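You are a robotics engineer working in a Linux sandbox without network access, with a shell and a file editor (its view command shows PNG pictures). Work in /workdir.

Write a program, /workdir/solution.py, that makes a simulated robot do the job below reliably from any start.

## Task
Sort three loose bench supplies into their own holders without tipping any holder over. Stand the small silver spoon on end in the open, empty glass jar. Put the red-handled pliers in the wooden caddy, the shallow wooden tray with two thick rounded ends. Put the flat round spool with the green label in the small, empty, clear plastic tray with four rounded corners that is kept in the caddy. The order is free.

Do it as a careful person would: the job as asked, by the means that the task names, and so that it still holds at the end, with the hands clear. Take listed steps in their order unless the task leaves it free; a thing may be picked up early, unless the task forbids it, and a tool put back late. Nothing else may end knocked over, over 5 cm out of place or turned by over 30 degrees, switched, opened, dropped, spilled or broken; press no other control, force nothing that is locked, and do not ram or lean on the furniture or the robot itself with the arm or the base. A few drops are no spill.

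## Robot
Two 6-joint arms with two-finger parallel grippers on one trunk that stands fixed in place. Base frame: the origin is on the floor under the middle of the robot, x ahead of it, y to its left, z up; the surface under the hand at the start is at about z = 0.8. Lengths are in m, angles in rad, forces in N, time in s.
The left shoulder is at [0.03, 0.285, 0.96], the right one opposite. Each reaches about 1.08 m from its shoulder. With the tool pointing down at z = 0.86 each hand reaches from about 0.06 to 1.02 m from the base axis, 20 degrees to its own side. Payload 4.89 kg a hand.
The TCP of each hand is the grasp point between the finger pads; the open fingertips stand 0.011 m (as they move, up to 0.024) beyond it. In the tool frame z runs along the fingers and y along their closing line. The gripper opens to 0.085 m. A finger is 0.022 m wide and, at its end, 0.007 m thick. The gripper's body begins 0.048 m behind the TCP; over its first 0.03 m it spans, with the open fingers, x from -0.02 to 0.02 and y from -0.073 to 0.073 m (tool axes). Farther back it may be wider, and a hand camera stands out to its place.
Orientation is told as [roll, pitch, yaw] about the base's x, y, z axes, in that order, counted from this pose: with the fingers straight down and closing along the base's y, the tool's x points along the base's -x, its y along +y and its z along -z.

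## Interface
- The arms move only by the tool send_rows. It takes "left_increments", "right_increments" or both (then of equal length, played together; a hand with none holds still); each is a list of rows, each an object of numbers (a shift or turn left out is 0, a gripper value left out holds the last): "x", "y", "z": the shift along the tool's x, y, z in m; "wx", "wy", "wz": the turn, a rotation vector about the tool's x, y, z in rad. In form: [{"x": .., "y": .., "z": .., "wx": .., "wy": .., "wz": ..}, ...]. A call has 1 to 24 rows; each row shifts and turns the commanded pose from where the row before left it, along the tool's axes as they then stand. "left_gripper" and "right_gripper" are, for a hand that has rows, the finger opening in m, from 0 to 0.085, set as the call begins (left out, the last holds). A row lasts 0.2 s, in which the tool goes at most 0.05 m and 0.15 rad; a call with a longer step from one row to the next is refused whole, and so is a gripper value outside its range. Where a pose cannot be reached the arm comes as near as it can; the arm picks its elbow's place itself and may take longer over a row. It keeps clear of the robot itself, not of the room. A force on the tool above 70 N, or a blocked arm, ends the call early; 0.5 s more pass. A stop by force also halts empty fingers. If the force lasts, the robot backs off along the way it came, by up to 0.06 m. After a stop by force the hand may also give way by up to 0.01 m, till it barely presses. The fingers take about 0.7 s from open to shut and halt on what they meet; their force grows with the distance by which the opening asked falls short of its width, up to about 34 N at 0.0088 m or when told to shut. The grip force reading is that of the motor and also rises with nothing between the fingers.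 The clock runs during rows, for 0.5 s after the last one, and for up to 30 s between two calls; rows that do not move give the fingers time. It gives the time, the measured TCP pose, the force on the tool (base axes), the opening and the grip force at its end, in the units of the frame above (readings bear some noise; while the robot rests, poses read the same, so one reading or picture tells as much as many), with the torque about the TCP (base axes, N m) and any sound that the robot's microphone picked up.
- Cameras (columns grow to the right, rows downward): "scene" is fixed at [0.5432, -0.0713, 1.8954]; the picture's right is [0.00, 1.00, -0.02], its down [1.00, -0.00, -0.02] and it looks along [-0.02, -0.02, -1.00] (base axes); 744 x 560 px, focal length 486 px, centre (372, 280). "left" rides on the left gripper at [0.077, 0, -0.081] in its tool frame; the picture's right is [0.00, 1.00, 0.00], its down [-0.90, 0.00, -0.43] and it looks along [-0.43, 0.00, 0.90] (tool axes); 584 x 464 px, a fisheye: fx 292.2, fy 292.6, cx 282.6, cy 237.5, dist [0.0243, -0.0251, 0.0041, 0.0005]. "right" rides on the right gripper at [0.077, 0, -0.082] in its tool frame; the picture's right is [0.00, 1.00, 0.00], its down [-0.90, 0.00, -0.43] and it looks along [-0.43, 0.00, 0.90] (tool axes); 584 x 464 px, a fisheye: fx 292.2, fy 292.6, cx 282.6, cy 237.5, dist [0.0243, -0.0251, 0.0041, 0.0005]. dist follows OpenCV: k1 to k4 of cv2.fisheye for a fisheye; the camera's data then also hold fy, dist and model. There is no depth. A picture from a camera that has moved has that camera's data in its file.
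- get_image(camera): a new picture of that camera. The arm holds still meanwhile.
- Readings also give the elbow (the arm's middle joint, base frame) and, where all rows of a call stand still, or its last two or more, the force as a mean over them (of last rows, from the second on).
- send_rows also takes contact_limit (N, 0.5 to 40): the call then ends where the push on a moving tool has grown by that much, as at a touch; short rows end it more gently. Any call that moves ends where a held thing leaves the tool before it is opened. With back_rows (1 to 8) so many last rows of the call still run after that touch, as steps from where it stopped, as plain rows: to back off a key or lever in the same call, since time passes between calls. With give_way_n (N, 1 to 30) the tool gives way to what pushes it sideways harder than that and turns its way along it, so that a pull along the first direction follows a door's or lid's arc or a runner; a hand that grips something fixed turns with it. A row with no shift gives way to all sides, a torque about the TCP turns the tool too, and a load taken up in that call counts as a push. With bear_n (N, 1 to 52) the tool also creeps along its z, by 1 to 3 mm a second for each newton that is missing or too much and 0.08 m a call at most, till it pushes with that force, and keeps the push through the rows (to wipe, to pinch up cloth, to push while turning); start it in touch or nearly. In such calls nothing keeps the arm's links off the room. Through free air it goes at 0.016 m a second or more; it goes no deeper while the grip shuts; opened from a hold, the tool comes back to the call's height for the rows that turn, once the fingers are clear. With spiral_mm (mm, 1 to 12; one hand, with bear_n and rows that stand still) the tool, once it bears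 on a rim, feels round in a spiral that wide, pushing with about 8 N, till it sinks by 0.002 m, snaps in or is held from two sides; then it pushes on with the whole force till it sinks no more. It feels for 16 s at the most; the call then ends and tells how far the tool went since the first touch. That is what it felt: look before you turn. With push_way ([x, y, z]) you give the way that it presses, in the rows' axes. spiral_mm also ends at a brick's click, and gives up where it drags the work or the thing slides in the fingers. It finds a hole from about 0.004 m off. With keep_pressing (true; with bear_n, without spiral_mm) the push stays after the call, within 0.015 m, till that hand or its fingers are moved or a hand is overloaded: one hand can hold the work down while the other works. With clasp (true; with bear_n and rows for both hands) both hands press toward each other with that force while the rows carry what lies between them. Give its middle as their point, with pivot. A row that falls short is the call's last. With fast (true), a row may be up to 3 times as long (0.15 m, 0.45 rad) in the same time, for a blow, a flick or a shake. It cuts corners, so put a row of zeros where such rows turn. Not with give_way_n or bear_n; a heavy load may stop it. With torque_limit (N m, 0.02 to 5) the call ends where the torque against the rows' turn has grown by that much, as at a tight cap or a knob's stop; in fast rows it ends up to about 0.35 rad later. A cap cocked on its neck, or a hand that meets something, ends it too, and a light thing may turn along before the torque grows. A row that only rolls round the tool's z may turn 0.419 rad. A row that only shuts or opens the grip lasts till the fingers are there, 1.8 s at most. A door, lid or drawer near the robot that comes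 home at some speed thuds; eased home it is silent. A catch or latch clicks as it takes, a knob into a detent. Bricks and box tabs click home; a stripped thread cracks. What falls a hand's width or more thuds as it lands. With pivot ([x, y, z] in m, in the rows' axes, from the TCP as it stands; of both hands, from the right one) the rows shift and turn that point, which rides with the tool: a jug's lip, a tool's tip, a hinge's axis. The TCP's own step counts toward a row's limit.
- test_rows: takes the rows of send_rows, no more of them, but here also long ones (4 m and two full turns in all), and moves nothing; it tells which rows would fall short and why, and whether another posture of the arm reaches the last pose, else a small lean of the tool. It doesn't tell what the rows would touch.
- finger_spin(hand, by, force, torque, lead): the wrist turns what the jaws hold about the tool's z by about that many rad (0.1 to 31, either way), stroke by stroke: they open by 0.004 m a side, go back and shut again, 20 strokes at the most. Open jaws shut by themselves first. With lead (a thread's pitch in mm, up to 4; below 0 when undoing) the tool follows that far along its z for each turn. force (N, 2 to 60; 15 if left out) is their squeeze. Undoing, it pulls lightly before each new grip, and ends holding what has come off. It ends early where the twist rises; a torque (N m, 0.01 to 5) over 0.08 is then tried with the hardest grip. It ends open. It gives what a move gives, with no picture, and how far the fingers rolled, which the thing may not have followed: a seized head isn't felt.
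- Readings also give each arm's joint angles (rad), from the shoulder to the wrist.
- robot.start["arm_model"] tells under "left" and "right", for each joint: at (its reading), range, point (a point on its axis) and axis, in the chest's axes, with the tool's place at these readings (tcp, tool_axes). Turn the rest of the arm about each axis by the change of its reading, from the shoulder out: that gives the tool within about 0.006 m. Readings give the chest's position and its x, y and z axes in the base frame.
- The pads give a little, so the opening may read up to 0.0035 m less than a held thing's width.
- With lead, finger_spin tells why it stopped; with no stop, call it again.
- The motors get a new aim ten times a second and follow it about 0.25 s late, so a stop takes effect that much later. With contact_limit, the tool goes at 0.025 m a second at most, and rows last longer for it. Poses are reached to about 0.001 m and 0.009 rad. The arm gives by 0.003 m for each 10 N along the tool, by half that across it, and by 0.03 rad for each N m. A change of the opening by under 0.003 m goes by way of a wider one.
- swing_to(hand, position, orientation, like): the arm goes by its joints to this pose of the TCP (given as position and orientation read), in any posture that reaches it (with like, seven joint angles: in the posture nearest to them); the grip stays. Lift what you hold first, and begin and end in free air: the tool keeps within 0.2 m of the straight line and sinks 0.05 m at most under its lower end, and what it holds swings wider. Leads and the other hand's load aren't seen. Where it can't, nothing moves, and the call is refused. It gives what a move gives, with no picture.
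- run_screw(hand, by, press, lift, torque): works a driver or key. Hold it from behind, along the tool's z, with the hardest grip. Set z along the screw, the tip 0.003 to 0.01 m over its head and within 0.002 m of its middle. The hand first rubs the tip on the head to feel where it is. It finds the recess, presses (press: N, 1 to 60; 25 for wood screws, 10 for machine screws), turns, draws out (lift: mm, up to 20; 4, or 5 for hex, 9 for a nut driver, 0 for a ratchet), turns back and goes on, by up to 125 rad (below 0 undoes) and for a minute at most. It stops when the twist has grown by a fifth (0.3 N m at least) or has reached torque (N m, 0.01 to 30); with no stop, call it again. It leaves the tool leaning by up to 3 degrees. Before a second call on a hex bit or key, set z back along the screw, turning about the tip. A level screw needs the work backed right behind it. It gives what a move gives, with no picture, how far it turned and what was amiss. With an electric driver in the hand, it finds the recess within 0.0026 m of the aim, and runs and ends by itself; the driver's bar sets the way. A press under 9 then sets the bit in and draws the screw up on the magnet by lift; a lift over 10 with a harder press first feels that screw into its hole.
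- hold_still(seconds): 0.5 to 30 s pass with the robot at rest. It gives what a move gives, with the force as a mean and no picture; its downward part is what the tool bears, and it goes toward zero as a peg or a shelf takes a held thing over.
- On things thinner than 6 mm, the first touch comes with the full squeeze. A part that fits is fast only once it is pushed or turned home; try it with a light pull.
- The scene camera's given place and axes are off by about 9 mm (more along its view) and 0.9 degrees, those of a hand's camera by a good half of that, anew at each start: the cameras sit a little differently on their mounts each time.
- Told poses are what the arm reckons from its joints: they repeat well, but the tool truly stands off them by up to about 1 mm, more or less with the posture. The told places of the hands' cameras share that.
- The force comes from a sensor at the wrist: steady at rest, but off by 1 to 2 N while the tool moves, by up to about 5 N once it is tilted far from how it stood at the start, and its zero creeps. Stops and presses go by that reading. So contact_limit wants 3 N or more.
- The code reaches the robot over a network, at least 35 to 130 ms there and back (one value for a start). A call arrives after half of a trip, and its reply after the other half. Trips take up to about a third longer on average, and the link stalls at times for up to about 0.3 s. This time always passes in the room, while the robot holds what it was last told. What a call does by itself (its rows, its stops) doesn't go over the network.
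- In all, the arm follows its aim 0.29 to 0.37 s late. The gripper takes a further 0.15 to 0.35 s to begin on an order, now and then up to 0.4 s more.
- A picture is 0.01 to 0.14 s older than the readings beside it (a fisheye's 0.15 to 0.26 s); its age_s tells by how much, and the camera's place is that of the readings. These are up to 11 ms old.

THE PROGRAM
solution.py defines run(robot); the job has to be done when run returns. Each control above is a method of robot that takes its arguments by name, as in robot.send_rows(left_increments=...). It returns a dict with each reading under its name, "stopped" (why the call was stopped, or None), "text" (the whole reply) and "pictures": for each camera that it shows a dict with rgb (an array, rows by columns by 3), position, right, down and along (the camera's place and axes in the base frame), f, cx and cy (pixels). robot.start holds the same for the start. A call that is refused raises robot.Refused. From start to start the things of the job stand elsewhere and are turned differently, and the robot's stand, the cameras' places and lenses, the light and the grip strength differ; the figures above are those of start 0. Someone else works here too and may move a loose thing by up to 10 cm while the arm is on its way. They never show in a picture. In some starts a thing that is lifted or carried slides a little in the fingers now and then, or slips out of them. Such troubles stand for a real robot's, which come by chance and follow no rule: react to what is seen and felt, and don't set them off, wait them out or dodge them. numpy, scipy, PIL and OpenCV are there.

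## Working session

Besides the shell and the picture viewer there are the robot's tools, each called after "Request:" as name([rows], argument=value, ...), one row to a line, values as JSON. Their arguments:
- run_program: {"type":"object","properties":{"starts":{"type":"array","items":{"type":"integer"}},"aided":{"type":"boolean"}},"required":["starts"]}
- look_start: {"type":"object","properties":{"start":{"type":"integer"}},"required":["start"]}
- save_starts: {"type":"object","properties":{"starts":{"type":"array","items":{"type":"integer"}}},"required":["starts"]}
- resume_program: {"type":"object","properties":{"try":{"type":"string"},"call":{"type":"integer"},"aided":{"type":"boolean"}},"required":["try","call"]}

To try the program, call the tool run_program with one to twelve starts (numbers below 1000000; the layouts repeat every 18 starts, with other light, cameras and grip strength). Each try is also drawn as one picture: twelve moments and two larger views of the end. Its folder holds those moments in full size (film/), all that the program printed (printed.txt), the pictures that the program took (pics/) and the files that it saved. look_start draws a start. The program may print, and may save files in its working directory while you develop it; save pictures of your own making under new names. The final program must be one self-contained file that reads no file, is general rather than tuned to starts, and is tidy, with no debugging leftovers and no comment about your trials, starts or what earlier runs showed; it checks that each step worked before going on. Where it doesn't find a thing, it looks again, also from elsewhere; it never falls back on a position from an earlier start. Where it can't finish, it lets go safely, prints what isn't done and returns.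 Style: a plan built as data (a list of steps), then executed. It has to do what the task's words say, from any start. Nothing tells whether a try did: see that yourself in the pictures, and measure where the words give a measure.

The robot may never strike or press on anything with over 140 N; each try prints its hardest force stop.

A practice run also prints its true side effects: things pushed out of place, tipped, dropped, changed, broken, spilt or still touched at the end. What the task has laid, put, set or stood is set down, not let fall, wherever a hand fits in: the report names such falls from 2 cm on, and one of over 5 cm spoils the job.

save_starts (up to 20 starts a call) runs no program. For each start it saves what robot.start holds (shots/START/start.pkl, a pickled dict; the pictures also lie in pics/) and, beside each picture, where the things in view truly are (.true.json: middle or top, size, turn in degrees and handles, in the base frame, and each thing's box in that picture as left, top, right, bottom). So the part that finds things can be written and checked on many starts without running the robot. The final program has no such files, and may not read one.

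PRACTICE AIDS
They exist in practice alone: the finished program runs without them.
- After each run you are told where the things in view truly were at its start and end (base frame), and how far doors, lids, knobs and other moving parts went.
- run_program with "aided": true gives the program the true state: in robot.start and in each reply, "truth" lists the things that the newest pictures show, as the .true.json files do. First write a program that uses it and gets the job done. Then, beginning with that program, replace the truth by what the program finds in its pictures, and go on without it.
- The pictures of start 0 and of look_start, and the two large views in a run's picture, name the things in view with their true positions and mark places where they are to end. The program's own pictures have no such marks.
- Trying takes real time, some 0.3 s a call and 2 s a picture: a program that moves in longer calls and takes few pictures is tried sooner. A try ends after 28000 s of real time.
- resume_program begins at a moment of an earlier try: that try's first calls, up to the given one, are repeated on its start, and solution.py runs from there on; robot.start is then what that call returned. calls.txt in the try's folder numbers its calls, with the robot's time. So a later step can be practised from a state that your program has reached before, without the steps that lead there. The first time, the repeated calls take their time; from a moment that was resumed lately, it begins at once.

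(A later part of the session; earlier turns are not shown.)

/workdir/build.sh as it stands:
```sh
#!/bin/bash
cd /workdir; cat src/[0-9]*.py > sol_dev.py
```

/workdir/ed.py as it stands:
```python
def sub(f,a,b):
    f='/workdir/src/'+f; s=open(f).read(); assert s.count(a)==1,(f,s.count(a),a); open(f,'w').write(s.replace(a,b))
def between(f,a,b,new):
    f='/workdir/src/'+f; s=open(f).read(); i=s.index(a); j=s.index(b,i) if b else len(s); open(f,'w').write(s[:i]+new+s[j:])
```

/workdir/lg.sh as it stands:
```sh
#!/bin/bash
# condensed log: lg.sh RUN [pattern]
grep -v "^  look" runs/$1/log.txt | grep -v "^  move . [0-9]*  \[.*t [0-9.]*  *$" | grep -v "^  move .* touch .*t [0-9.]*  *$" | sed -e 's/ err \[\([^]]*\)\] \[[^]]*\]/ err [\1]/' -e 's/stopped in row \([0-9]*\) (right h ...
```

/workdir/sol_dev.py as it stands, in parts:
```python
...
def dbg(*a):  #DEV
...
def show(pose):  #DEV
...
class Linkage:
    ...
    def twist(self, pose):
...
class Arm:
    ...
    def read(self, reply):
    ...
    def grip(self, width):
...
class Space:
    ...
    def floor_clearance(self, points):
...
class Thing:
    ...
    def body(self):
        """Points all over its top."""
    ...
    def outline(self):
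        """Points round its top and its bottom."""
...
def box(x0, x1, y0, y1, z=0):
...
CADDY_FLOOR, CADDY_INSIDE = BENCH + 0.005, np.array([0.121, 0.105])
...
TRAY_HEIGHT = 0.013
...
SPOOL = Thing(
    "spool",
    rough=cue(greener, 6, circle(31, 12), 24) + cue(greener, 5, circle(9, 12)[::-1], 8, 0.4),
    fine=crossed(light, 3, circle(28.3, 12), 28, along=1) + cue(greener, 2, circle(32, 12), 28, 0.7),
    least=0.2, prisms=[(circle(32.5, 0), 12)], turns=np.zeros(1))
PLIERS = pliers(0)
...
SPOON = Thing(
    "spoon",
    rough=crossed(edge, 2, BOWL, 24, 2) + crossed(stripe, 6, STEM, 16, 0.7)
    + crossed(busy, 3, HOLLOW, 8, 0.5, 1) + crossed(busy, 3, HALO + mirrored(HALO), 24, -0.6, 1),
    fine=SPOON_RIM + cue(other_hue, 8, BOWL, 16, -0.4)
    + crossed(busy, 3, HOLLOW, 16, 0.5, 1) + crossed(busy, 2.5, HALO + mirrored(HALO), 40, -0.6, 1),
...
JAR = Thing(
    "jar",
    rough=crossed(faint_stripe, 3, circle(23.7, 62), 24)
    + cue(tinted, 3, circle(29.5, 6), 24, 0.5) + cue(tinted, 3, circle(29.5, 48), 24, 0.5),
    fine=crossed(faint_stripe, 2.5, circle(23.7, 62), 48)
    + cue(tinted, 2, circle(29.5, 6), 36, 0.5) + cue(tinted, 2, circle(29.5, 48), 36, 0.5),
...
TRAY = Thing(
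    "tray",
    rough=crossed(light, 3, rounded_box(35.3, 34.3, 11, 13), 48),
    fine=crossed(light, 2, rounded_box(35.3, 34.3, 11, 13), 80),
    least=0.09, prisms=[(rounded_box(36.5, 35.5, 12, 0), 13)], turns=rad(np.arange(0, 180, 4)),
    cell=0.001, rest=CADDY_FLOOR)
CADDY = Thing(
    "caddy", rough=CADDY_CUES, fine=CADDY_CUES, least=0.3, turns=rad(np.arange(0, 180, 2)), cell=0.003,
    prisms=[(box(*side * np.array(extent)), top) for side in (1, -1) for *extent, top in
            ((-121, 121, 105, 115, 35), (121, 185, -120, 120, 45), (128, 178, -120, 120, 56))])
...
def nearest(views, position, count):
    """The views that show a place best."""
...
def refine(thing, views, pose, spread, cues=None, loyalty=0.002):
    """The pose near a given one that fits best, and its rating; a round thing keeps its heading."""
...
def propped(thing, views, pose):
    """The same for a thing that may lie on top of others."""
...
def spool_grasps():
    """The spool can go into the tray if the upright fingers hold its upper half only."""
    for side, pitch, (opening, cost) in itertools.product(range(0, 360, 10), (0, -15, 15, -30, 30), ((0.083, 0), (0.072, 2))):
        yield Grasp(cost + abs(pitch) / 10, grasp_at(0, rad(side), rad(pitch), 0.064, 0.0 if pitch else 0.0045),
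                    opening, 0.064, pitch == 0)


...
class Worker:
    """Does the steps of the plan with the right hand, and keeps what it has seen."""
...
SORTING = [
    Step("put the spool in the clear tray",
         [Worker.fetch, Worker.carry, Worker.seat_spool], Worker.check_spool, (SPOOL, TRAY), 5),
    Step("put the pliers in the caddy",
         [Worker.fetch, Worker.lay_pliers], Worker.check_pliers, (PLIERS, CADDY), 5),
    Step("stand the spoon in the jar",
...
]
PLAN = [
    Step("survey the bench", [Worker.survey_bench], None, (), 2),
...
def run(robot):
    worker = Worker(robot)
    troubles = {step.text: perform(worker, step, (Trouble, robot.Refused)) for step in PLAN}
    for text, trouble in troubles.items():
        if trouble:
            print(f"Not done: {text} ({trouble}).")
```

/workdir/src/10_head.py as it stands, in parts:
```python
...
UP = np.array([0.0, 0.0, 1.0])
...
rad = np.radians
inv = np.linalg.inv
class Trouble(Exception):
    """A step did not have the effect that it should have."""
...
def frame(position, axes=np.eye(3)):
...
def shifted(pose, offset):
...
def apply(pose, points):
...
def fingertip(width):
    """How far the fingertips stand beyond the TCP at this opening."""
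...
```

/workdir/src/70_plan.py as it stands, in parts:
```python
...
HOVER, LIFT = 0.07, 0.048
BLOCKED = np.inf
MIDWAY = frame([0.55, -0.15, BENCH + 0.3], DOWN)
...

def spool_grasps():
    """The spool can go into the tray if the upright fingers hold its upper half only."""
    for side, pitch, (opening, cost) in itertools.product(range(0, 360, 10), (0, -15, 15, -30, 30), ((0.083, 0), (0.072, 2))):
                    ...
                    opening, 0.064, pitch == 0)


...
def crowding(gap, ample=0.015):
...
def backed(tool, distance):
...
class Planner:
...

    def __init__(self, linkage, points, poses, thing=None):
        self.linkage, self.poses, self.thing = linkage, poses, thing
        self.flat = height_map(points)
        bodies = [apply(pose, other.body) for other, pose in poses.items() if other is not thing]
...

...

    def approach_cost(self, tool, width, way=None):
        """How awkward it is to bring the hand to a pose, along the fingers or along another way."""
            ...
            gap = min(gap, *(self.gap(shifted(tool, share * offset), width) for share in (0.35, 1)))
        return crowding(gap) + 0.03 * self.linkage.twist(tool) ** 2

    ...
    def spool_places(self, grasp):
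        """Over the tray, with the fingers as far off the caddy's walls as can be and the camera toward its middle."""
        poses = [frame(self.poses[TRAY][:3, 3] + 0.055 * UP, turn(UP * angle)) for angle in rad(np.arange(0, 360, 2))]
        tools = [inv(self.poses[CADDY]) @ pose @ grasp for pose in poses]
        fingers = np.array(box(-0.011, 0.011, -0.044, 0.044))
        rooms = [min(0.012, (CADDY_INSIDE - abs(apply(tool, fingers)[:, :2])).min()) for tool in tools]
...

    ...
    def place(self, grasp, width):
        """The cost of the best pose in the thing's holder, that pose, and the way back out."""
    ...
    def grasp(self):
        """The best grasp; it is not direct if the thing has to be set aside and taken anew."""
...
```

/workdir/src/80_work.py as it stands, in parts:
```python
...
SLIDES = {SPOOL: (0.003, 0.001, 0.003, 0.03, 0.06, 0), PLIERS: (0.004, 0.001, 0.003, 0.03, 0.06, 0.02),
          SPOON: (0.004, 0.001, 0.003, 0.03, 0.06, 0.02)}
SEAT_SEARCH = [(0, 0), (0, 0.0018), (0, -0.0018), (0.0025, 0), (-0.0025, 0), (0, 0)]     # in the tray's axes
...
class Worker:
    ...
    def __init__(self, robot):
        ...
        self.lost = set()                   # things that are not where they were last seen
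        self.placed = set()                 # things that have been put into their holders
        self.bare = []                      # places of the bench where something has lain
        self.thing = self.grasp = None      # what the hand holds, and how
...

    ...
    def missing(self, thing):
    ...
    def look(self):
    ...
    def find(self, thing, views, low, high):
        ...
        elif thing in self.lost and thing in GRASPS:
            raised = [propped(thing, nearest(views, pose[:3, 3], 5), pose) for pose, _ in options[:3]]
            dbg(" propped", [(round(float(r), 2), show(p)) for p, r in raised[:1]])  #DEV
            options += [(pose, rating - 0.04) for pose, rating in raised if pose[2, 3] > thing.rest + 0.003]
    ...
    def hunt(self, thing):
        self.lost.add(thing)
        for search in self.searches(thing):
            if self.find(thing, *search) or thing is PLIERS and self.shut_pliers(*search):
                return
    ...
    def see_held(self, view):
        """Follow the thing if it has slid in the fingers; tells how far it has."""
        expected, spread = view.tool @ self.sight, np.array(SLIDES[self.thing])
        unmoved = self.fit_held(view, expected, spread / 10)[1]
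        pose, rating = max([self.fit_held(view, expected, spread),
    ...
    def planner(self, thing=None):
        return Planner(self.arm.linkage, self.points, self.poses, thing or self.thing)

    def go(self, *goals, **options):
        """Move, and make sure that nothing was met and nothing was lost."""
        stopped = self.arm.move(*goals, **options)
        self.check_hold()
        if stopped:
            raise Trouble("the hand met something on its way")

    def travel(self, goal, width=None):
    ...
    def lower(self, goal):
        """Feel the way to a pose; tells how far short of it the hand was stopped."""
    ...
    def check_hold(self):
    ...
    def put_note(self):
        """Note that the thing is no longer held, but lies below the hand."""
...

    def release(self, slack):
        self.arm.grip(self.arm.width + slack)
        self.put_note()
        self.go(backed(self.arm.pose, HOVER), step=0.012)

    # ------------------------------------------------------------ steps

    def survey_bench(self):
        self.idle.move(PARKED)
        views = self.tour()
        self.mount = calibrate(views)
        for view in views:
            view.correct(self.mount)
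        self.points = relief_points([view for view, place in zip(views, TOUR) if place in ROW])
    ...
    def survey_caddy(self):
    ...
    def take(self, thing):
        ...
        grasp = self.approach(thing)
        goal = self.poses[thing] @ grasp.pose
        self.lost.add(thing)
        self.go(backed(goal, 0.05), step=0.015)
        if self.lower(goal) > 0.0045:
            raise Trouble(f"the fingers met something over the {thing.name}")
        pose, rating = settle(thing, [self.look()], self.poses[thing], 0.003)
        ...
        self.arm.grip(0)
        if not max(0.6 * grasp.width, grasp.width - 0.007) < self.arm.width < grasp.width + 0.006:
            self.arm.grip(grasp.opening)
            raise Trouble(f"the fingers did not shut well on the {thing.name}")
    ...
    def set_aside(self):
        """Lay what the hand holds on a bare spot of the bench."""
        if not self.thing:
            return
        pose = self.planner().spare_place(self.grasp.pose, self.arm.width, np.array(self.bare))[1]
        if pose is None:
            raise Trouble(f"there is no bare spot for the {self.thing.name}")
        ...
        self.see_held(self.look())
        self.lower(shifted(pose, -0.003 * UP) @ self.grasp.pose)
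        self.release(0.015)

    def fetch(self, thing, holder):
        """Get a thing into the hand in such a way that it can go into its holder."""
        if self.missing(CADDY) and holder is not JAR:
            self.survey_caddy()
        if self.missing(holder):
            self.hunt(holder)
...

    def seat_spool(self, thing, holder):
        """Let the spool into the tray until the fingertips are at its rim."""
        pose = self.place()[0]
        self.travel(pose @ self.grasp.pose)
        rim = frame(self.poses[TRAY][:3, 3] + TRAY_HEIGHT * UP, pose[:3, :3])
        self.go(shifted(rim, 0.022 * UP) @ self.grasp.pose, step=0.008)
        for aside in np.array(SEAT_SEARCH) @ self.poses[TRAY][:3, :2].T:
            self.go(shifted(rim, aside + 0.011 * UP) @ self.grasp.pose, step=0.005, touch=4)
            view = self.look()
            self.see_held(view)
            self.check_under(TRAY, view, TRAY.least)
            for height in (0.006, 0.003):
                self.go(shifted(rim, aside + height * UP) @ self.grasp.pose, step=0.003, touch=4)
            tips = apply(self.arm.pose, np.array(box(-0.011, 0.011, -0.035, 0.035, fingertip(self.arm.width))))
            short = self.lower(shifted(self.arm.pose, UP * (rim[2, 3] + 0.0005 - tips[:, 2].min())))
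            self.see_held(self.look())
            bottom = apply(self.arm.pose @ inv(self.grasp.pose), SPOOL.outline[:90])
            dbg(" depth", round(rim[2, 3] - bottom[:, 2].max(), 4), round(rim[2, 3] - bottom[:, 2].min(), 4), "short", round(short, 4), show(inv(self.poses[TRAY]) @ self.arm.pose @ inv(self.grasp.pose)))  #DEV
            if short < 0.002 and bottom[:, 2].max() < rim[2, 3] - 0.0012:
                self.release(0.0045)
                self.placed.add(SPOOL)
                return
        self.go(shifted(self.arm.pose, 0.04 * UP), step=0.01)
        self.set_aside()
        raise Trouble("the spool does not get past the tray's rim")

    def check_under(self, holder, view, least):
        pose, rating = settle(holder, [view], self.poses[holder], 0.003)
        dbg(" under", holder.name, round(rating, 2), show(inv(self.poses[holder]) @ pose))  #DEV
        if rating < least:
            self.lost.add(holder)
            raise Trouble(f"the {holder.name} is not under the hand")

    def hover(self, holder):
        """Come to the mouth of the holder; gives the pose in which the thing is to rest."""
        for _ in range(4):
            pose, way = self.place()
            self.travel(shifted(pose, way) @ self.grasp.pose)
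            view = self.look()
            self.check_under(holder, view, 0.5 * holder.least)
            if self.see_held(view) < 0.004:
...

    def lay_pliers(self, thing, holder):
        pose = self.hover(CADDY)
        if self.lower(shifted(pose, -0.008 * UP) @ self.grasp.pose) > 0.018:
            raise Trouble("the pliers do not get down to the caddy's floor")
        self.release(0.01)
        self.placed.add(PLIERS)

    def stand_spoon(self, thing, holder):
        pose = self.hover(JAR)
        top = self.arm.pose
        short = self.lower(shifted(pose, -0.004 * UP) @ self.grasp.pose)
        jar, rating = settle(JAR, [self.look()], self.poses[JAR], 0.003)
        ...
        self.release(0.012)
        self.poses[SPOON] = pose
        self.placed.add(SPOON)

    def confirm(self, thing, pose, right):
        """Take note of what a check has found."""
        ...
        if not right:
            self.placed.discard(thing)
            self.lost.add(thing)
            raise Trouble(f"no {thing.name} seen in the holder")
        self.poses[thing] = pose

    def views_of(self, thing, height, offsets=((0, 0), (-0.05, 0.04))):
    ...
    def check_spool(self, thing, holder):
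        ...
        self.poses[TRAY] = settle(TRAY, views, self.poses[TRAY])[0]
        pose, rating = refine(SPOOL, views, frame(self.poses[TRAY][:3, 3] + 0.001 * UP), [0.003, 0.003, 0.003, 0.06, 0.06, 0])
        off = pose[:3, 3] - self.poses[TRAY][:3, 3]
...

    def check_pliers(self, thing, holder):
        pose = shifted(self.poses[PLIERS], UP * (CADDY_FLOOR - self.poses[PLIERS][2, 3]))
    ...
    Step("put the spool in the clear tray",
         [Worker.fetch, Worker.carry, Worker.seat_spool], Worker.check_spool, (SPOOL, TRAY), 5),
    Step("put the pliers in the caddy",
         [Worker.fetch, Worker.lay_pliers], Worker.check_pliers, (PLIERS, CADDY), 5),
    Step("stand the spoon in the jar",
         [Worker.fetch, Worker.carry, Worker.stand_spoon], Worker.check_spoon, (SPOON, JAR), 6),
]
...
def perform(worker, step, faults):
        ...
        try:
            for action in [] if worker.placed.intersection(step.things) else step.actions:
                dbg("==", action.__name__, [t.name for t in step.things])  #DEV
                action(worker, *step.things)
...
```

```bash
cd /workdir && cp -r src /tmp/src_009 && cat > /tmp/e.py <<'EOF'
import sys; sys.path.insert(0,'/workdir')
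from ed import *
P='70_plan.py'; W='80_work.py'
sub(P,'''def spool_grasps():''','''def tips_below(grasp, width):
    """How far the fingertips stand below the underside of what they hold."""
    corners = box(-0.011, 0.011, -width / 2 - 0.003, width / 2 + 0.003, fingertip(width))
    return -apply(grasp, np.array(corners))[:, 2].min()


def spool_grasps():''')
sub(P,'''    def __init__(self, linkage, points, poses, thing=None):
        self.linkage, self.poses, self.thing = linkage, poses, thing
''','''    def __init__(self, linkage, points, poses, thing=None, tried=()):
        self.linkage, self.poses, self.thing, self.tried = linkage, poses, thing, tried
''')
sub(P,'''    def approach_cost(self, tool, width, way=None):''','''    def repeats(self, tool):
        """How often the fingertips have been tried at this place before."""
        return sum(np.hypot(*apply(tool - other, 0.02 * UP)[:2]) < 0.012 and abs(tool[:, 1] @ other[:, 1]) > 0.9
                   for other in self.tried)

    def covers(self, pose):
        """Whether the thing, in this pose, is over the caddy's floor or over anything else."""
        if CADDY in self.poses and (abs((inv(self.poses[CADDY]) @ pose)[:2, 3]) < CADDY_INSIDE).all():
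            return True
        return (self.space.floor_clearance(apply(pose, self.thing.body[::5])) == 0).mean() > 0.01

    def approach_cost(self, tool, width, way=None):''')
sub(P,'''        return crowding(gap) + 0.03 * self.linkage.twist(tool) ** 2''','''        return crowding(gap) + 0.03 * self.linkage.twist(tool) ** 2 + 4 * self.repeats(tool)''')
sub(P,'''toward its middle."""
''','''toward its middle."""
        if tips_below(grasp, 0.064) > DEEPEST_HOLD:
            return []
''')
sub(P,'''BLOCKED = np.inf''','''DEEPEST_HOLD = 0.005        # with the fingertips farther below it, the spool would fall too far into the tray
BLOCKED = np.inf''')

sub(W,'''        self.placed = set()                 # things that have been put into their holders
''','''        self.placed = set()                 # things that have been let into their holders
        self.tried = []                     # poses of the hand at which it has taken or failed to lay a thing
''')
sub(W,'''            raised = [propped(thing, nearest(views, pose[:3, 3], 5), pose) for pose, _ in options[:3]]
''','''            covers = self.planner(thing).covers
            raised = [propped(thing, nearest(views, pose[:3, 3], 5), pose) for pose, _ in options[:3] if covers(pose)]
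''')
sub(W,'''        expected, spread = view.tool @ self.sight, np.array(SLIDES[self.thing])
''','''        self.check_hold()
        expected, spread = view.tool @ self.sight, np.array(SLIDES[self.thing])
''')
sub(W,'''self.poses, thing or self.thing)''','''self.poses, thing or self.thing, self.tried)''')
sub(W,'''            self.lost.add(thing)
            raise Trouble(f"the {thing.name} slipped out of the fingers")''','''            self.lost.add(thing)
            self.arm.grip(0.02)
            raise Trouble(f"the {thing.name} slipped out of the fingers")''')
between(W,'''    def release(self, slack):''','''    # ------------------------------------------------------------ steps''','''    def release(self, slack):
        self.arm.grip(self.arm.width + slack)
        self.leave()

    def leave(self):
        self.put_note()
        self.go(backed(self.arm.pose, HOVER), step=0.012)

    def over(self, pose, height):
        """The hand's pose that has the held thing, or else the fingertips, so high over a pose of that thing."""
        return shifted(pose, UP * (height + max(0, tips_below(self.grasp.pose, self.arm.width)))) @ self.grasp.pose

''')
sub(W,'''        goal = self.poses[thing] @ grasp.pose
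        self.lost.add(thing)
''','''        goal = self.poses[thing] @ grasp.pose
        fresh = not self.planner().repeats(goal)
        self.tried.append(goal)
        self.lost.add(thing)
''')
sub(W,'''        if not max(0.6 * grasp.width, grasp.width - 0.007) < self.arm.width < grasp.width + 0.006:
''','''        shallow = (self.arm.pose - goal)[2, 3] > 0.0035
        dbg(" rise", round((self.arm.pose - goal)[2, 3], 4))  #DEV
        if shallow and fresh or not max(0.6 * grasp.width, grasp.width - 0.007) < self.arm.width < grasp.width + 0.006:
''')
sub(W,'''        if not self.thing:
            return
        pose = self.planner().spare_place''','''        if not self.thing:
            return
        self.placed.discard(self.thing)
        pose = self.planner().spare_place''')
sub(W,'''        self.lower(shifted(pose, -0.003 * UP) @ self.grasp.pose)
''','''        self.lower(self.over(pose, -0.003))
''')
between(W,'''    def seat_spool(self''','''    def check_under(''','''    def seat_spool(self, thing, holder):
        """Let the spool into the tray until the fingertips are at its rim, and let go."""
        pose = self.place()[0]
        self.placed.add(SPOOL)
        self.travel(pose @ self.grasp.pose)
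        rim = frame(self.poses[TRAY][:3, 3] + TRAY_HEIGHT * UP, pose[:3, :3])
        self.go(self.over(rim, 0.022), step=0.008)
        for aside in np.array(SEAT_SEARCH) @ self.poses[TRAY][:3, :2].T:
            self.go(self.over(shifted(rim, aside), 0.011), step=0.005, touch=4)
            view = self.look()
            self.see_held(view)
            self.check_under(TRAY, view, TRAY.least)
            below = tips_below(self.grasp.pose, self.arm.width)
            if below > DEEPEST_HOLD:
                break
            aim = shifted(rim, aside * (below < -0.002))
            for height in (0.006, 0.003):
                self.go(self.over(aim, height), step=0.003, touch=4)
            short = self.lower(self.over(aim, 0.0005 + min(0, below)))
            self.see_held(self.look())
            spool = inv(rim) @ self.arm.pose @ inv(self.grasp.pose)
            heights = apply(spool, SPOOL.outline[:90])[:, 2]
            poised = heights.max() < DEEPEST_HOLD + 0.001 and np.ptp(heights) < 0.003 and np.hypot(*spool[:2, 3]) < 0.001
            dbg(" depth", np.round([below, heights.min(), heights.max(), short], 4), show(spool))  #DEV
            if short < 0.002 and (heights.max() < -0.0012 or poised):
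                if self.let_in():
                    return
                break
        self.go(shifted(self.arm.pose, 0.04 * UP), step=0.01)
        self.set_aside()
        raise Trouble("the spool does not get past the tray's rim")

    def let_in(self):
        """Open the fingers over the tray, but take the spool again if it stays on the rim; tells whether it is gone."""
        width = self.arm.width
        self.arm.grip(width + 0.0045)
        if not self.spool_in_tray([self.look()])[1]:
            self.arm.grip(width - 0.009)
            if self.arm.width > width - 0.004:
                return False
        self.leave()
        return True

    def spool_in_tray(self, views):
        """The spool's pose, and whether it lies on the tray's floor."""
        seat = frame(self.poses[TRAY][:3, 3] + 0.001 * UP)
        pose, rating = refine(SPOOL, views, seat, [0.003, 0.003, 0.003, 0.06, 0.06, 0])
        off = (pose - seat)[:3, 3]
        dbg(" seated", round(rating, 2), show(inv(seat) @ pose))  #DEV
        return pose, rating > SPOOL.least and np.hypot(*off[:2]) < 0.007 and off[2] < 0.005 and pose[2, 2] > np.cos(rad(7))

''')
between(W,'''    def lay_pliers(self''','''    def stand_spoon(''','''    def lay_pliers(self, thing, holder):
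        pose = self.hover(CADDY)
        top = self.arm.pose
        self.placed.add(PLIERS)
        if self.lower(self.over(pose, -0.008)) > 0.018:
            self.tried.append(self.arm.pose)
            self.go(top, step=0.015)
            raise Trouble("the pliers do not get down to the caddy's floor")
        self.release(0.01)

''')
sub(W,'''        pose = self.hover(JAR)
''','''        self.placed.add(SPOON)
        pose = self.hover(JAR)
''')
sub(W,'''        self.poses[SPOON] = pose
        self.placed.add(SPOON)
''','''        self.poses[SPOON] = pose
''')
sub(W,'''            raise Trouble(f"no {thing.name} seen in the holder")
''','''            raise Trouble(f"no {thing.name} seen in the holder")
        self.lost.discard(thing)
''')
between(W,'''        pose, rating = refine(SPOOL, views, frame(self.poses[TRAY]''','''    def check_pliers(''','''        self.confirm(SPOOL, *self.spool_in_tray(views))

''')
sub(W,'''        if self.missing(CADDY) and holder is not JAR:
            self.survey_caddy()
''','''        self.placed.discard(thing)
        if self.missing(CADDY) and holder is not JAR:
            self.survey_caddy()
''')
sub(W,'''            for action in [] if worker.placed.intersection(step.things) else step.actions:
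''','''            for action in [] if (worker.placed - {worker.thing}).intersection(step.things) else step.actions:
''')
for a in ('(SPOOL, TRAY), 5)','(PLIERS, CADDY), 5)','(SPOON, JAR), 6)'):
    sub(W,a,a[:-2]+'8)')
EOF
python3 /tmp/e.py && ./build.sh && python3 -c "import sol_dev" && cat /tmp/o.py
```

```text
import sys; sys.path.insert(0,'/workdir')
from stats_grasp import *
sol_dev.dbg=lambda *a:None
for s in map(int,sys.argv[1:]):
    P,R,L=world(s)
    for th in (SPOOL,PLIERS,SPOON):
        t=time.time(); pl=Planner(L,R,P,th)
        try: g=pl.grasp()
        except Trouble as e: print(e); continue
        c,pose,way=pl.place(g.pose,g.width)
        print(s,th.name,'cost %.1f'%g.cost,g.direct,show(g.pose),'gap %.4f'%pl.gap(P[th]@g.pose,g.opening),'place %.1f'%c,pose is not None and (show(inv(P[CADDY])@pose if th is PLIERS else pose),round(pl.gap(pose@g.pose,g.width+.006),4)),'%.1fs'%(time.time()-t))
        if th is not SPOON: del P[th]
```

```bash
cd /workdir && cat > /tmp/e.py <<'EOF'
import sys; sys.path.insert(0,'/workdir')
from ed import *
W='80_work.py'
sub(W,'''        self.placed.discard(thing)
        if self.missing(CADDY) and holder''','''        self.placed.discard(thing)
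        if self.thing is not thing:
            self.set_aside()
        if self.missing(CADDY) and holder''')
EOF
python3 /tmp/e.py && ./build.sh && cat > /tmp/hack.py <<'EOF'
s=open('/workdir/sol_dev.py').read()
def r(a,b):
    global s
    assert s.count(a)==1,a; s=s.replace(a,b)
r("0.0 if pitch else 0.0045","0.0 if pitch else 0.0")
r('''        self.go(self.over(rim, 0.022), step=0.008)
''','''        if ERR:
            e = ERR.pop(0); dbg("ERR", e)
            rim = shifted(rim, (pose @ self.grasp.pose)[:3, :3] @ e)
        self.go(self.over(rim, 0.022), step=0.008)
''')
r('''    worker = Worker(robot)
''','''    worker = Worker(robot)
    k = int(abs(robot.start["left_position"][0]) * 1e4) % 3
    ERR.extend([[(0.004, 0, 0), (0, 0.003, 0)], [(-0.004, 0, 0), (0.003, 0.003, 0)], [(0, -0.004, 0), (-0.003, 0.002, 0)]][k])
''')
r("PLAN = [","ERR = []\nSORTING = SORTING[:1]\nPLAN = [")
open('/workdir/solution.py','w').write(s)
EOF
python3 /tmp/hack.py && python3 -c "import solution"
```

```text
(no output)
```

Request:
run_program(starts=[0,1,2,3], aided=true)

```text
start 0: the program ran to its end; ended at 180 s after 116 calls; force stops 0; side effects: none; picture: runs/010_start0/film.png
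truly, at the start (base frame, m): bead spoon middle [0.499, -0.236, 0.807], turned -15.0 degrees; empty bead jar middle [0.64, -0.203, 0.839], turned 142.0 degrees; pliers middle [0.879, -0.19, 0.808], turned 176.0 degrees; wooden caddy middle [0.521, 0.126, 0.828], turned 83.0 degrees; stretch cord spool middle [0.447, -0.14, 0.806], turned 78.0 degrees; clear spool tray middle [0.573, 0.038, 0.812], turned 83.0 degrees; cleaner lid middle [0.681, -0.35, 0.916], turned to -0.0 degrees (shut 0.0, open 100.0); ultrasonic cleaner plug middle [0.408, -0.3, 0.885], turned 90.0 degrees; ultrasonic cleaner middle [0.697, -0.35, 0.855], turned 90.0 degrees; ultrasonic cleaner cord middle [0.496, -0.328, 0.811]; cleaner start key middle [0.781, -0.35, 0.854], slid to -0.0 (shut 0.0, open 0.002); glue carton middle [0.601, 0.165, 0.818], turned 83.0 degrees; small glue bottle middle [0.601, 0.173, 0.815], turned 160.0 degrees; bead reamer middle [0.566, 0.187, 0.81], turned 82.0 degrees; tweezer leg middle [0.517, 0.217, 0.809], turned to -0.0 degrees (shut 0.0, open 2.0); beaded bangle middle [0.57, -0.51, 0.804], turned 90.0 degrees
truly, at the end (base frame, m): bead spoon middle [0.499, -0.236, 0.807], turned -15.0 degrees; empty bead jar middle [0.64, -0.203, 0.839], turned 142.0 degrees; pliers middle [0.879, -0.19, 0.808], turned 176.0 degrees; wooden caddy middle [0.521, 0.126, 0.828], turned 83.0 degrees; stretch cord spool middle [0.574, 0.04, 0.812], turned -4.0 degrees; clear spool tray middle [0.573, 0.038, 0.812], turned 83.0 degrees; ultrasonic cleaner plug middle [0.408, -0.3, 0.885], turned 90.0 degrees; cleaner lid middle [0.681, -0.35, 0.916], turned to -0.0 degrees (shut 0.0, open 100.0); needle case cap middle [0.629, -0.038, 0.818], turned 83.0 degrees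; ultrasonic cleaner cord middle [0.496, -0.328, 0.811]; clear thread spool middle [0.497, 0.038, 0.81], turned 90.0 degrees; ultrasonic cleaner middle [0.697, -0.35, 0.855], turned 90.0 degrees; spool plug middle [0.489, 0.085, 0.811], turned 90.0 degrees; beading wire spool middle [0.541, 0.109, 0.812], turned 32.0 degrees; UV resin lamp plug middle [0.408, 0.61, 0.885], turned 90.0 degrees; cleaner start key middle [0.781, -0.35, 0.854], slid to -0.0 (shut 0.0, open 0.002)
truly, parts that move: cleaner lid turns from 0 (shut) to 100 (open) degrees: -0 at the start, -0 to -0 on the way, -0 at the end; cleaner start key slides from 0 (shut) to 2 (open) mm: -0 at the start, -0 to -0 on the way, -0 at the end; tweezer leg turns from 0 (shut) to 2 (open) degrees: -0 at the start, -0 to -0 on the way, -0 at the end
put the spool in the clear tray: the hand met something on its way

start 1: the program ran to its end; ended at 163 s after 106 calls; force stops 0; side effects: none; picture: runs/010_start1/film.png
truly, at the start (base frame, m): bead spoon middle [0.455, -0.198, 0.807], turned -13.0 degrees; empty bead jar middle [0.798, -0.191, 0.839], turned 20.0 degrees; pliers middle [0.924, -0.104, 0.808], turned 7.0 degrees; wooden caddy middle [0.571, 0.126, 0.828], turned 83.0 degrees; stretch cord spool middle [0.621, -0.159, 0.806], turned 177.0 degrees; clear spool tray middle [0.623, 0.038, 0.812], turned 83.0 degrees; beading wire spool middle [0.591, 0.109, 0.812], turned 32.0 degrees; spool plug middle [0.539, 0.085, 0.811], turned 90.0 degrees; clear thread spool middle [0.546, 0.039, 0.81], turned 90.0 degrees; bead reamer middle [0.616, 0.187, 0.81], turned 82.0 degrees; glue carton middle [0.651, 0.165, 0.818], turned 83.0 degrees; tweezer leg middle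 [0.567, 0.217, 0.809], turned to -0.0 degrees (shut 0.0, open 2.0); steel tweezers middle [0.572, 0.219, 0.806], turned 16.0 degrees; cleaner lid middle [0.731, -0.35, 0.916], turned to -0.0 degrees (shut 0.0, open 100.0); ultrasonic cleaner plug middle [0.458, -0.3, 0.885], turned 90.0 degrees; needle case cap middle [0.679, -0.038, 0.818], turned 83.0 degrees
truly, at the end (base frame, m): bead spoon middle [0.455, -0.198, 0.807], turned -13.0 degrees; empty bead jar middle [0.798, -0.191, 0.839], turned 20.0 degrees; pliers middle [0.924, -0.104, 0.808], turned 7.0 degrees; wooden caddy middle [0.571, 0.126, 0.828], turned 83.0 degrees; stretch cord spool middle [0.624, 0.039, 0.812], turned 106.0 degrees; clear spool tray middle [0.623, 0.038, 0.812], turned 84.0 degrees; ultrasonic cleaner plug middle [0.458, -0.3, 0.885], turned 90.0 degrees; cleaner lid middle [0.731, -0.35, 0.916], turned to -0.0 degrees (shut 0.0, open 100.0); needle case cap middle [0.679, -0.038, 0.818], turned 83.0 degrees; ultrasonic cleaner cord middle [0.546, -0.328, 0.811]; clear thread spool middle [0.546, 0.039, 0.81], turned 90.0 degrees; spool plug middle [0.539, 0.085, 0.811], turned 90.0 degrees; ultrasonic cleaner middle [0.747, -0.35, 0.855], turned 90.0 degrees; UV resin lamp plug middle [0.458, 0.61, 0.885], turned 90.0 degrees; beading wire spool middle [0.591, 0.109, 0.812], turned 32.0 degrees; cleaner start key middle [0.831, -0.35, 0.854], slid to -0.0 (shut 0.0, open 0.002)
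truly, parts that move: tweezer leg turns from 0 (shut) to 2 (open) degrees: -0 at the start, -0 to -0 on the way, -0 at the end; cleaner lid turns from 0 (shut) to 100 (open) degrees: -0 at the start, -0 to -0 on the way, -0 at the end; cleaner start key slides from 0 (shut) to 2 (open) mm: -0 at the start, -0 to -0 on the way, -0 at the end; felt polishing wheel turns from -3600 (shut) to 3600 (open) degrees: -3600 at the start, -3600 to -3600 on the way, -3600 at the end

start 2: the program ran to its end; ended at 168 s after 107 calls; force stops 0; side effects: none; picture: runs/010_start2/film.png
truly, at the start (base frame, m): bead spoon middle [0.288, -0.143, 0.807], turned 116.0 degrees; empty bead jar middle [0.471, -0.133, 0.839], turned -52.0 degrees; pliers middle [0.802, -0.052, 0.808], turned 8.0 degrees; wooden caddy middle [0.371, 0.176, 0.828], turned 83.0 degrees; stretch cord spool middle [0.581, -0.124, 0.806], turned -77.0 degrees; clear spool tray middle [0.423, 0.088, 0.812], turned 83.0 degrees; cleaner lid middle [0.531, -0.3, 0.916], turned to -0.0 degrees (shut 0.0, open 100.0); teardrop blank middle [0.608, 0.165, 0.812], turned 28.0 degrees; leaf charm middle [0.572, 0.204, 0.812], turned 94.0 degrees; tangle of findings middle [0.6, 0.185, 0.807], turned 90.0 degrees; tangle of chain middle [0.588, 0.167, 0.807], turned 90.0 degrees; tangle of chain middle [0.57, 0.191, 0.807], turned 90.0 degrees; tangle of chain middle [0.634, 0.167, 0.807], turned 90.0 degrees; tangle of findings middle [0.639, 0.195, 0.807], turned 90.0 degrees; tangle of findings middle [0.598, 0.227, 0.807], turned 90.0 degrees; crystal slider bead middle [0.678, 0.183, 0.814], turned 44.0 degrees
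truly, at the end (base frame, m): bead spoon middle [0.288, -0.143, 0.807], turned 116.0 degrees; empty bead jar middle [0.471, -0.133, 0.839], turned -52.0 degrees; pliers middle [0.802, -0.052, 0.808], turned 8.0 degrees; wooden caddy middle [0.371, 0.176, 0.828], turned 83.0 degrees; stretch cord spool middle [0.423, 0.089, 0.812], turned -176.0 degrees; clear spool tray middle [0.423, 0.088, 0.812], turned 83.0 degrees; cleaner lid middle [0.531, -0.3, 0.916], turned to -0.0 degrees (shut 0.0, open 100.0); cleaner start key middle [0.631, -0.3, 0.854], slid to -0.0 (shut 0.0, open 0.002); ultrasonic cleaner middle [0.547, -0.3, 0.855], turned 90.0 degrees; needle case cap middle [0.479, 0.012, 0.818], turned 83.0 degrees; ultrasonic cleaner plug middle [0.258, -0.25, 0.885], turned 90.0 degrees; silver cuff middle [0.778, -0.235, 0.816], turned 0.0 degrees; ultrasonic cleaner cord middle [0.346, -0.278, 0.811]; long packet of beads middle [0.697, 0.039, 0.803], turned 93.0 degrees; repair tray middle [0.8, -0.3, 0.807], turned 90.0 degrees; water jug middle [0.68, -0.48, 0.872], turned -180.0 degrees
truly, parts that move: cleaner lid turns from 0 (shut) to 100 (open) degrees: -0 at the start, -0 to -0 on the way, -0 at the end; cleaner start key slides from 0 (shut) to 2 (open) mm: -0 at the start, -0 to -0 on the way, -0 at the end; UV lamp start key slides from 0 (shut) to 2 (open) mm: -0 at the start, -0 to -0 on the way, -0 at the end; tweezer leg turns from 0 (shut) to 2 (open) degrees: -0 at the start, -0 to -0 on the way, -0 at the end

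start 3: the program ran to its end; ended at 174 s after 108 calls; force stops 0; side effects: none; picture: runs/010_start3/film.png
truly, at the start (base frame, m): bead spoon middle [0.409, -0.054, 0.807], turned 176.0 degrees; empty bead jar middle [0.62, -0.121, 0.839], turned -15.0 degrees; pliers middle [0.92, -0.079, 0.808], turned 131.0 degrees; wooden caddy middle [0.521, 0.176, 0.828], turned 83.0 degrees; stretch cord spool middle [0.509, -0.159, 0.806], turned -53.0 degrees; clear spool tray middle [0.573, 0.088, 0.812], turned 83.0 degrees; cleaner lid middle [0.681, -0.3, 0.916], turned to -0.0 degrees (shut 0.0, open 100.0); marked zip packet middle [0.694, 0.281, 0.817], turned 136.0 degrees; square glass bead middle [0.754, 0.307, 0.826], turned 164.0 degrees; bead box lid middle [0.768, 0.338, 0.824], turned to 180.0 degrees (shut 0.0, open 180.0); glue carton middle [0.601, 0.215, 0.818], turned 83.0 degrees; tangle of findings middle [0.719, 0.229, 0.807], turned 90.0 degrees; leaf charm middle [0.722, 0.204, 0.812], turned 94.0 degrees; ultrasonic cleaner plug middle [0.408, -0.25, 0.885], turned 90.0 degrees; empty earring card middle [0.799, 0.296, 0.816], turned 89.0 degrees; tangle of findings middle [0.748, 0.227, 0.807], turned 90.0 degrees
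truly, at the end (base frame, m): bead spoon middle [0.409, -0.054, 0.807], turned 176.0 degrees; empty bead jar middle [0.62, -0.121, 0.839], turned -15.0 degrees; pliers middle [0.92, -0.079, 0.808], turned 131.0 degrees; wooden caddy middle [0.519, 0.173, 0.828], turned 83.0 degrees; stretch cord spool middle [0.575, 0.089, 0.812], turned -176.0 degrees; clear spool tray middle [0.573, 0.087, 0.812], turned 84.0 degrees; cleaner lid middle [0.681, -0.3, 0.916], turned to -0.0 degrees (shut 0.0, open 100.0); ultrasonic cleaner plug middle [0.408, -0.25, 0.885], turned 90.0 degrees; ultrasonic cleaner cord middle [0.496, -0.278, 0.811]; needle case cap middle [0.626, 0.009, 0.818], turned 83.0 degrees; ultrasonic cleaner middle [0.697, -0.3, 0.855], turned 90.0 degrees; cleaner start key middle [0.781, -0.3, 0.854], slid to -0.0 (shut 0.0, open 0.002); clear thread spool middle [0.495, 0.086, 0.81], turned 90.0 degrees; UV resin lamp plug middle [0.408, 0.66, 0.885], turned 90.0 degrees; spool plug middle [0.488, 0.133, 0.811], turned 90.0 degrees; beading wire spool middle [0.54, 0.157, 0.812], turned 32.0 degrees
truly, parts that move: cleaner lid turns from 0 (shut) to 100 (open) degrees: -0 at the start, -0 to -0 on the way, -0 at the end; bead box lid turns from 0 (shut) to 180 (open) degrees: 180 at the start, 180 to 180 on the way, 180 at the end; cleaner start key slides from 0 (shut) to 2 (open) mm: -0 at the start, -0 to -0 on the way, -0 at the end; tweezer leg turns from 0 (shut) to 2 (open) degrees: -0 at the start, -0 to -0 on the way, -0 at the end
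```

```bash
cd /workdir && for s in 0 1 2 3; do echo "#### $s"; ./lg.sh 010_start$s | sed -n '/== fetch/,$p' | grep -v "grasp options\|place\|== carry\|find tray\|under" ; done
```

```text
#### 0
== fetch ['spool', 'tray']
 grasp spool 0.0 [0 0 18.1] [-180 0 -150.] 0.083 True
 find spool 1 [(0.7, '[446.1 -139.5 800.] [0 0 0.]')] [0.7, 0.66, 0.07, 0.07, 0.05] moved 0.3
 bottom 0.69 [-0.1 0.7 0.] [0 0 0.]
 grip 0 -> 0.0641 33.7 F [0.4, 0.1, -0.1] t 119.3 
 rise 0.0002
 TRUE spool (0.447, -0.14, 0.806) 79.0 0 (0.8, 0.812) in tool [-1 -1 12.]
 taken [-0.5 0.8 0.] [0 0 0.]
 TRUE spool (0.446, -0.14, 0.853) 79.0 0 (0.847, 0.859) in tool [-1 -1 13.]
 held spool 0.62 0.63 change [0.8 0 -0.9] [-0.9 -0.4 0.]
 TRUE spool (0.61, -0.014, 0.888) -5.0 0 (0.882, 0.894) in tool [-1 0 13.]
 held spool 0.53 0.55 change [0.9 0.4 -1.6] [-0.2 0.4 -0.]
== seat_spool ['spool', 'tray']
ERR (0, -0.004, 0)
 TRUE spool (0.569, 0.036, 0.834) -5.0 0 (0.828, 0.84) in tool [-1 0 13.]
 held spool 0.69 0.69 change [0 -0.1 0.1] [-0.1 -0.1 0.]
 move r 2 touch [0.5684 0.0366 0.8429] err [0.2 0.4 0.6] w 0.0641 F [0.9, 0.9, -0.2] t 138.2 TOUCH
!! the hand met something on its way
== fetch ['spool', 'tray']
 TRUE spool (0.611, -0.015, 0.893) -4.0 1 (0.886, 0.899) in tool [-1 0 7.]
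 held spool 0.2 0.56 change [2.4 1 2.7] [0.8 -0.5 0.]
== seat_spool ['spool', 'tray']
ERR (-0.003, 0.002, 0)
 TRUE spool (0.575, 0.039, 0.84) -4.0 1 (0.834, 0.847) in tool [-2 1 7.]
 held spool 0.64 0.65 change [-0.3 -0.2 0.8] [-1 -1.4 -0.]
 TRUE spool (0.575, 0.039, 0.83) -4.0 2 (0.823, 0.837) in tool [-1 1 7.]
 held spool 0.66 0.68 change [-0.3 -0.2 1.] [-0.8 -1.6 -0.]
 depth [0.003 0.0037 0.0039 0.] [-0.3 -0.2 3.8] [-0.1 0.2 0.1]
 grip 0.0682 -> 0.0684 0.1 F [0.5, -0.2, 0.0] t 157.0 
 TRUE spool (0.574, 0.04, 0.812) -4.0 0 (0.806, 0.818) in tool [-1 1 25.]
 seated 0.66 [1.6 1.2 0.1] [0.5 -1.2 -0.]
 seated 0.71 [1.2 1.5 1.7] [1.2 -1.1 0.]
 check spool [572.8 40.7 807.7] [1.2 -1.1 0.] True
 seated 0.71 [1.2 1.3 0.9] [1.1 -1.4 -0.]
 check spool [572.9 40.5 806.9] [1.1 -1.4 -0.] True
== withdraw []
#### 1
== fetch ['spool', 'tray']
 grasp spool 0.0 [0 0 18.1] [180 0 -160.] 0.083 True
 find spool 1 [(0.73, '[621.6 -157.6 800.] [0 0 -0.]')] [0.73, 0.69, 0.09, 0.08, 0.05] moved 0.3
 bottom 0.7 [-0.1 0.3 0.] [0 0 -0.]
 grip 0 -> 0.064 26.6 F [0.4, 0.0, -0.1] t 117.8 
 rise 0.0002
 taken [0.3 -0.2 0.] [0 0 -0.]
 TRUE spool (0.621, -0.159, 0.854) 177.0 0 (0.848, 0.86) in tool [1 -1 12.]
 held spool 0.69 0.69 change [0.2 0.1 -0.1] [0 -0.1 -0.]
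 TRUE spool (0.659, -0.015, 0.888) 101.0 0 (0.882, 0.894) in tool [-1 -1 12.]
 held spool 0.66 0.67 change [0.6 0.2 -0.7] [0 0 -0.]
== seat_spool ['spool', 'tray']
ERR (0.004, 0, 0)
 TRUE spool (0.621, 0.042, 0.835) 105.0 0 (0.829, 0.84) in tool [-1 -1 12.]
 held spool 0.69 0.69 change [0.2 0.1 0.1] [0 0.1 -0.]
 TRUE spool (0.621, 0.042, 0.824) 105.0 0 (0.818, 0.83) in tool [-1 -1 12.]
 TRUE tray (0.623, 0.038, 0.812) 84.0 0 (0.805, 0.818) in tool [-6 -2 24.]
 held spool 0.68 0.68 change [1.2 0.5 -1.] [0 -1.3 0.]
 depth [-0.0002 0.0002 0.0005 0.] [-0.1 0.1 0.3] [-0.2 0.1 -0.1]
 grip 0.0685 -> 0.0688 0.0 F [0.1, 0.6, -0.2] t 141.2 
 TRUE spool (0.624, 0.039, 0.812) 106.0 0 (0.806, 0.818) in tool [-6 0 25.]
 seated 0.65 [1.2 -0.4 -0.3] [-0.1 0.4 -0.]
 seated 0.68 [1.6 -0.6 -0.2] [-1.8 1.5 -0.]
 check spool [624.4 39.5 805.8] [-1.8 1.5 -0.] True
 seated 0.68 [1.8 -0.5 0.3] [-1.4 1.8 -0.]
 check spool [624.2 39.4 806.3] [-1.4 1.8 -0.] True
== withdraw []
#### 2
== fetch ['spool', 'tray']
 grasp spool 0.0 [0 0 18.1] [180 0 -140.] 0.083 True
 find spool 1 [(0.74, '[580.3 -123.1 800.] [0 0 -0.]')] [0.74, 0.7, 0.08, 0.07, 0.04] moved 0.7
 bottom 0.64 [0 0.7 0.] [0 0 -0.]
 grip 0 -> 0.064 23.9 F [-0.3, 0.1, 2.7] t 118.3 
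 rise 0.0006
 taken [0.6 1.2 0.] [0 0 -0.]
 TRUE spool (0.581, -0.124, 0.853) -77.0 0 (0.847, 0.859) in tool [0 -2 13.]
 held spool 0.63 0.64 change [0 -0.1 -0.2] [-0.8 0.6 0.]
 TRUE spool (0.456, 0.034, 0.888) -175.0 1 (0.882, 0.894) in tool [0 1 12.]
 held spool 0.54 0.56 change [0.6 0.8 -1.3] [0 0.3 -0.]
== seat_spool ['spool', 'tray']
ERR (0.004, 0, 0)
 TRUE spool (0.42, 0.093, 0.835) -175.0 1 (0.829, 0.842) in tool [0 0 13.]
 held spool 0.68 0.68 change [0.1 0.2 0.] [0.2 -0.1 0.]
 TRUE spool (0.42, 0.093, 0.824) -175.0 1 (0.818, 0.83) in tool [0 0 13.]
 held spool 0.68 0.68 change [-0.4 -0.2 0.6] [-0.3 0.5 -0.]
 depth [-0.0005 -0.0003 -0.0002 0.] [-0.2 0.3 -0.2] [0 -0.1 0.1]
 grip 0.0685 -> 0.0688 0.0 F [-0.1, 0.3, 0.2] t 144.2 
 TRUE spool (0.423, 0.089, 0.812) -176.0 0 (0.806, 0.818) in tool [-5 1 24.]
 seated 0.63 [1 -0.2 -0.1] [0 1.1 -0.]
 seated 0.69 [0.6 0.3 0.4] [-1.9 1.4 0.]
 check spool [422.1 89.6 806.4] [-1.9 1.4 0.] True
 seated 0.69 [0.5 0.2 0.5] [-2.3 1.5 0.]
 check spool [421.9 89.3 806.5] [-2.3 1.5 0.] True
== withdraw []
#### 3
== fetch ['spool', 'tray']
 grasp spool 0.0 [0 0 18.1] [-180 0 -110.] 0.083 True
 find spool 1 [(0.72, '[508.5 -157.9 800.] [0 0 -0.]')] [0.72, 0.68, 0.09, 0.07, 0.07] moved 0.4
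 bottom 0.62 [-0.3 -0.1 0.] [0 0 -0.]
 grip 0 -> 0.0636 33.9 F [-0.3, -0.3, 3.5] t 120.1 
 rise 0.0006
 taken [0.2 -0.4 0.] [0 0 0.]
 TRUE spool (0.509, -0.159, 0.853) -53.0 0 (0.847, 0.858) in tool [1 0 13.]
 held spool 0.61 0.61 change [0.1 0.6 -0.6] [0.1 0.2 -0.]
 TRUE spool (0.534, 0.141, 0.877) 5.0 0 (0.871, 0.883) in tool [2 0 13.]
 held spool 0.64 0.69 change [-0.1 0.7 -0.2] [0 -0.3 -0.]
== seat_spool ['spool', 'tray']
ERR (0, -0.004, 0)
 TRUE spool (0.569, 0.086, 0.835) -179.0 0 (0.829, 0.841) in tool [0 0 13.]
 held spool 0.7 0.71 change [0.2 0 0.1] [0.6 -0.5 0.]
 TRUE spool (0.569, 0.087, 0.824) -179.0 0 (0.818, 0.83) in tool [0 0 13.]
 held spool 0.7 0.7 change [0.4 1 -0.9] [2 -0.3 0.]
 depth [-0.0006 0 0.0003 0.] [-0.9 0.1 0.1] [0 -0.2 -0.]
 grip 0.0681 -> 0.0683 0.0 F [-0.8, 0.4, -0.2] t 149.2 
 TRUE caddy (0.519, 0.173, 0.828) 83.0 0 (0.8, 0.856) in tool [100 6 9.]
 TRUE spool (0.569, 0.085, 0.818) -178.0 11 (0.805, 0.831) in tool [-1 -1 19.]
 TRUE tray (0.571, 0.086, 0.812) 83.0 0 (0.805, 0.818) in tool [-2 1 25.]
 seated 0.67 [-3.4 -4.3 4.2] [0.2 10.3 -0.1]
 grip 0.0546 -> 0.0538 0.0 F [0.9, 1.1, 1.6] t 152.3 LEFT row 1
 TRUE spool (0.575, 0.089, 0.812) -176.0 0 (0.806, 0.818) in tool [26 -2 99.]
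 TRUE tray (0.573, 0.087, 0.812) 84.0 0 (0.805, 0.818) in tool [29 -2 100.]
 seated 0.72 [1.5 1.2 0.8] [-1.5 1.8 -0.]
 check spool [574 89.6 806.8] [-1.5 1.8 -0.] True
 seated 0.72 [1.6 1.2 0.5] [-1.1 1.2 -0.]
 check spool [574.1 89.6 806.5] [-1.1 1.2 -0.] True
== withdraw []
```

```bash
cd /workdir && python3 - <<'EOF'
from ed import *
sub('80_work.py','pose[2, 2] > np.cos(rad(7))','pose[2, 2] > np.cos(rad(6))')
EOF
./build.sh && cp sol_dev.py solution.py
```

```text
(no output)
```

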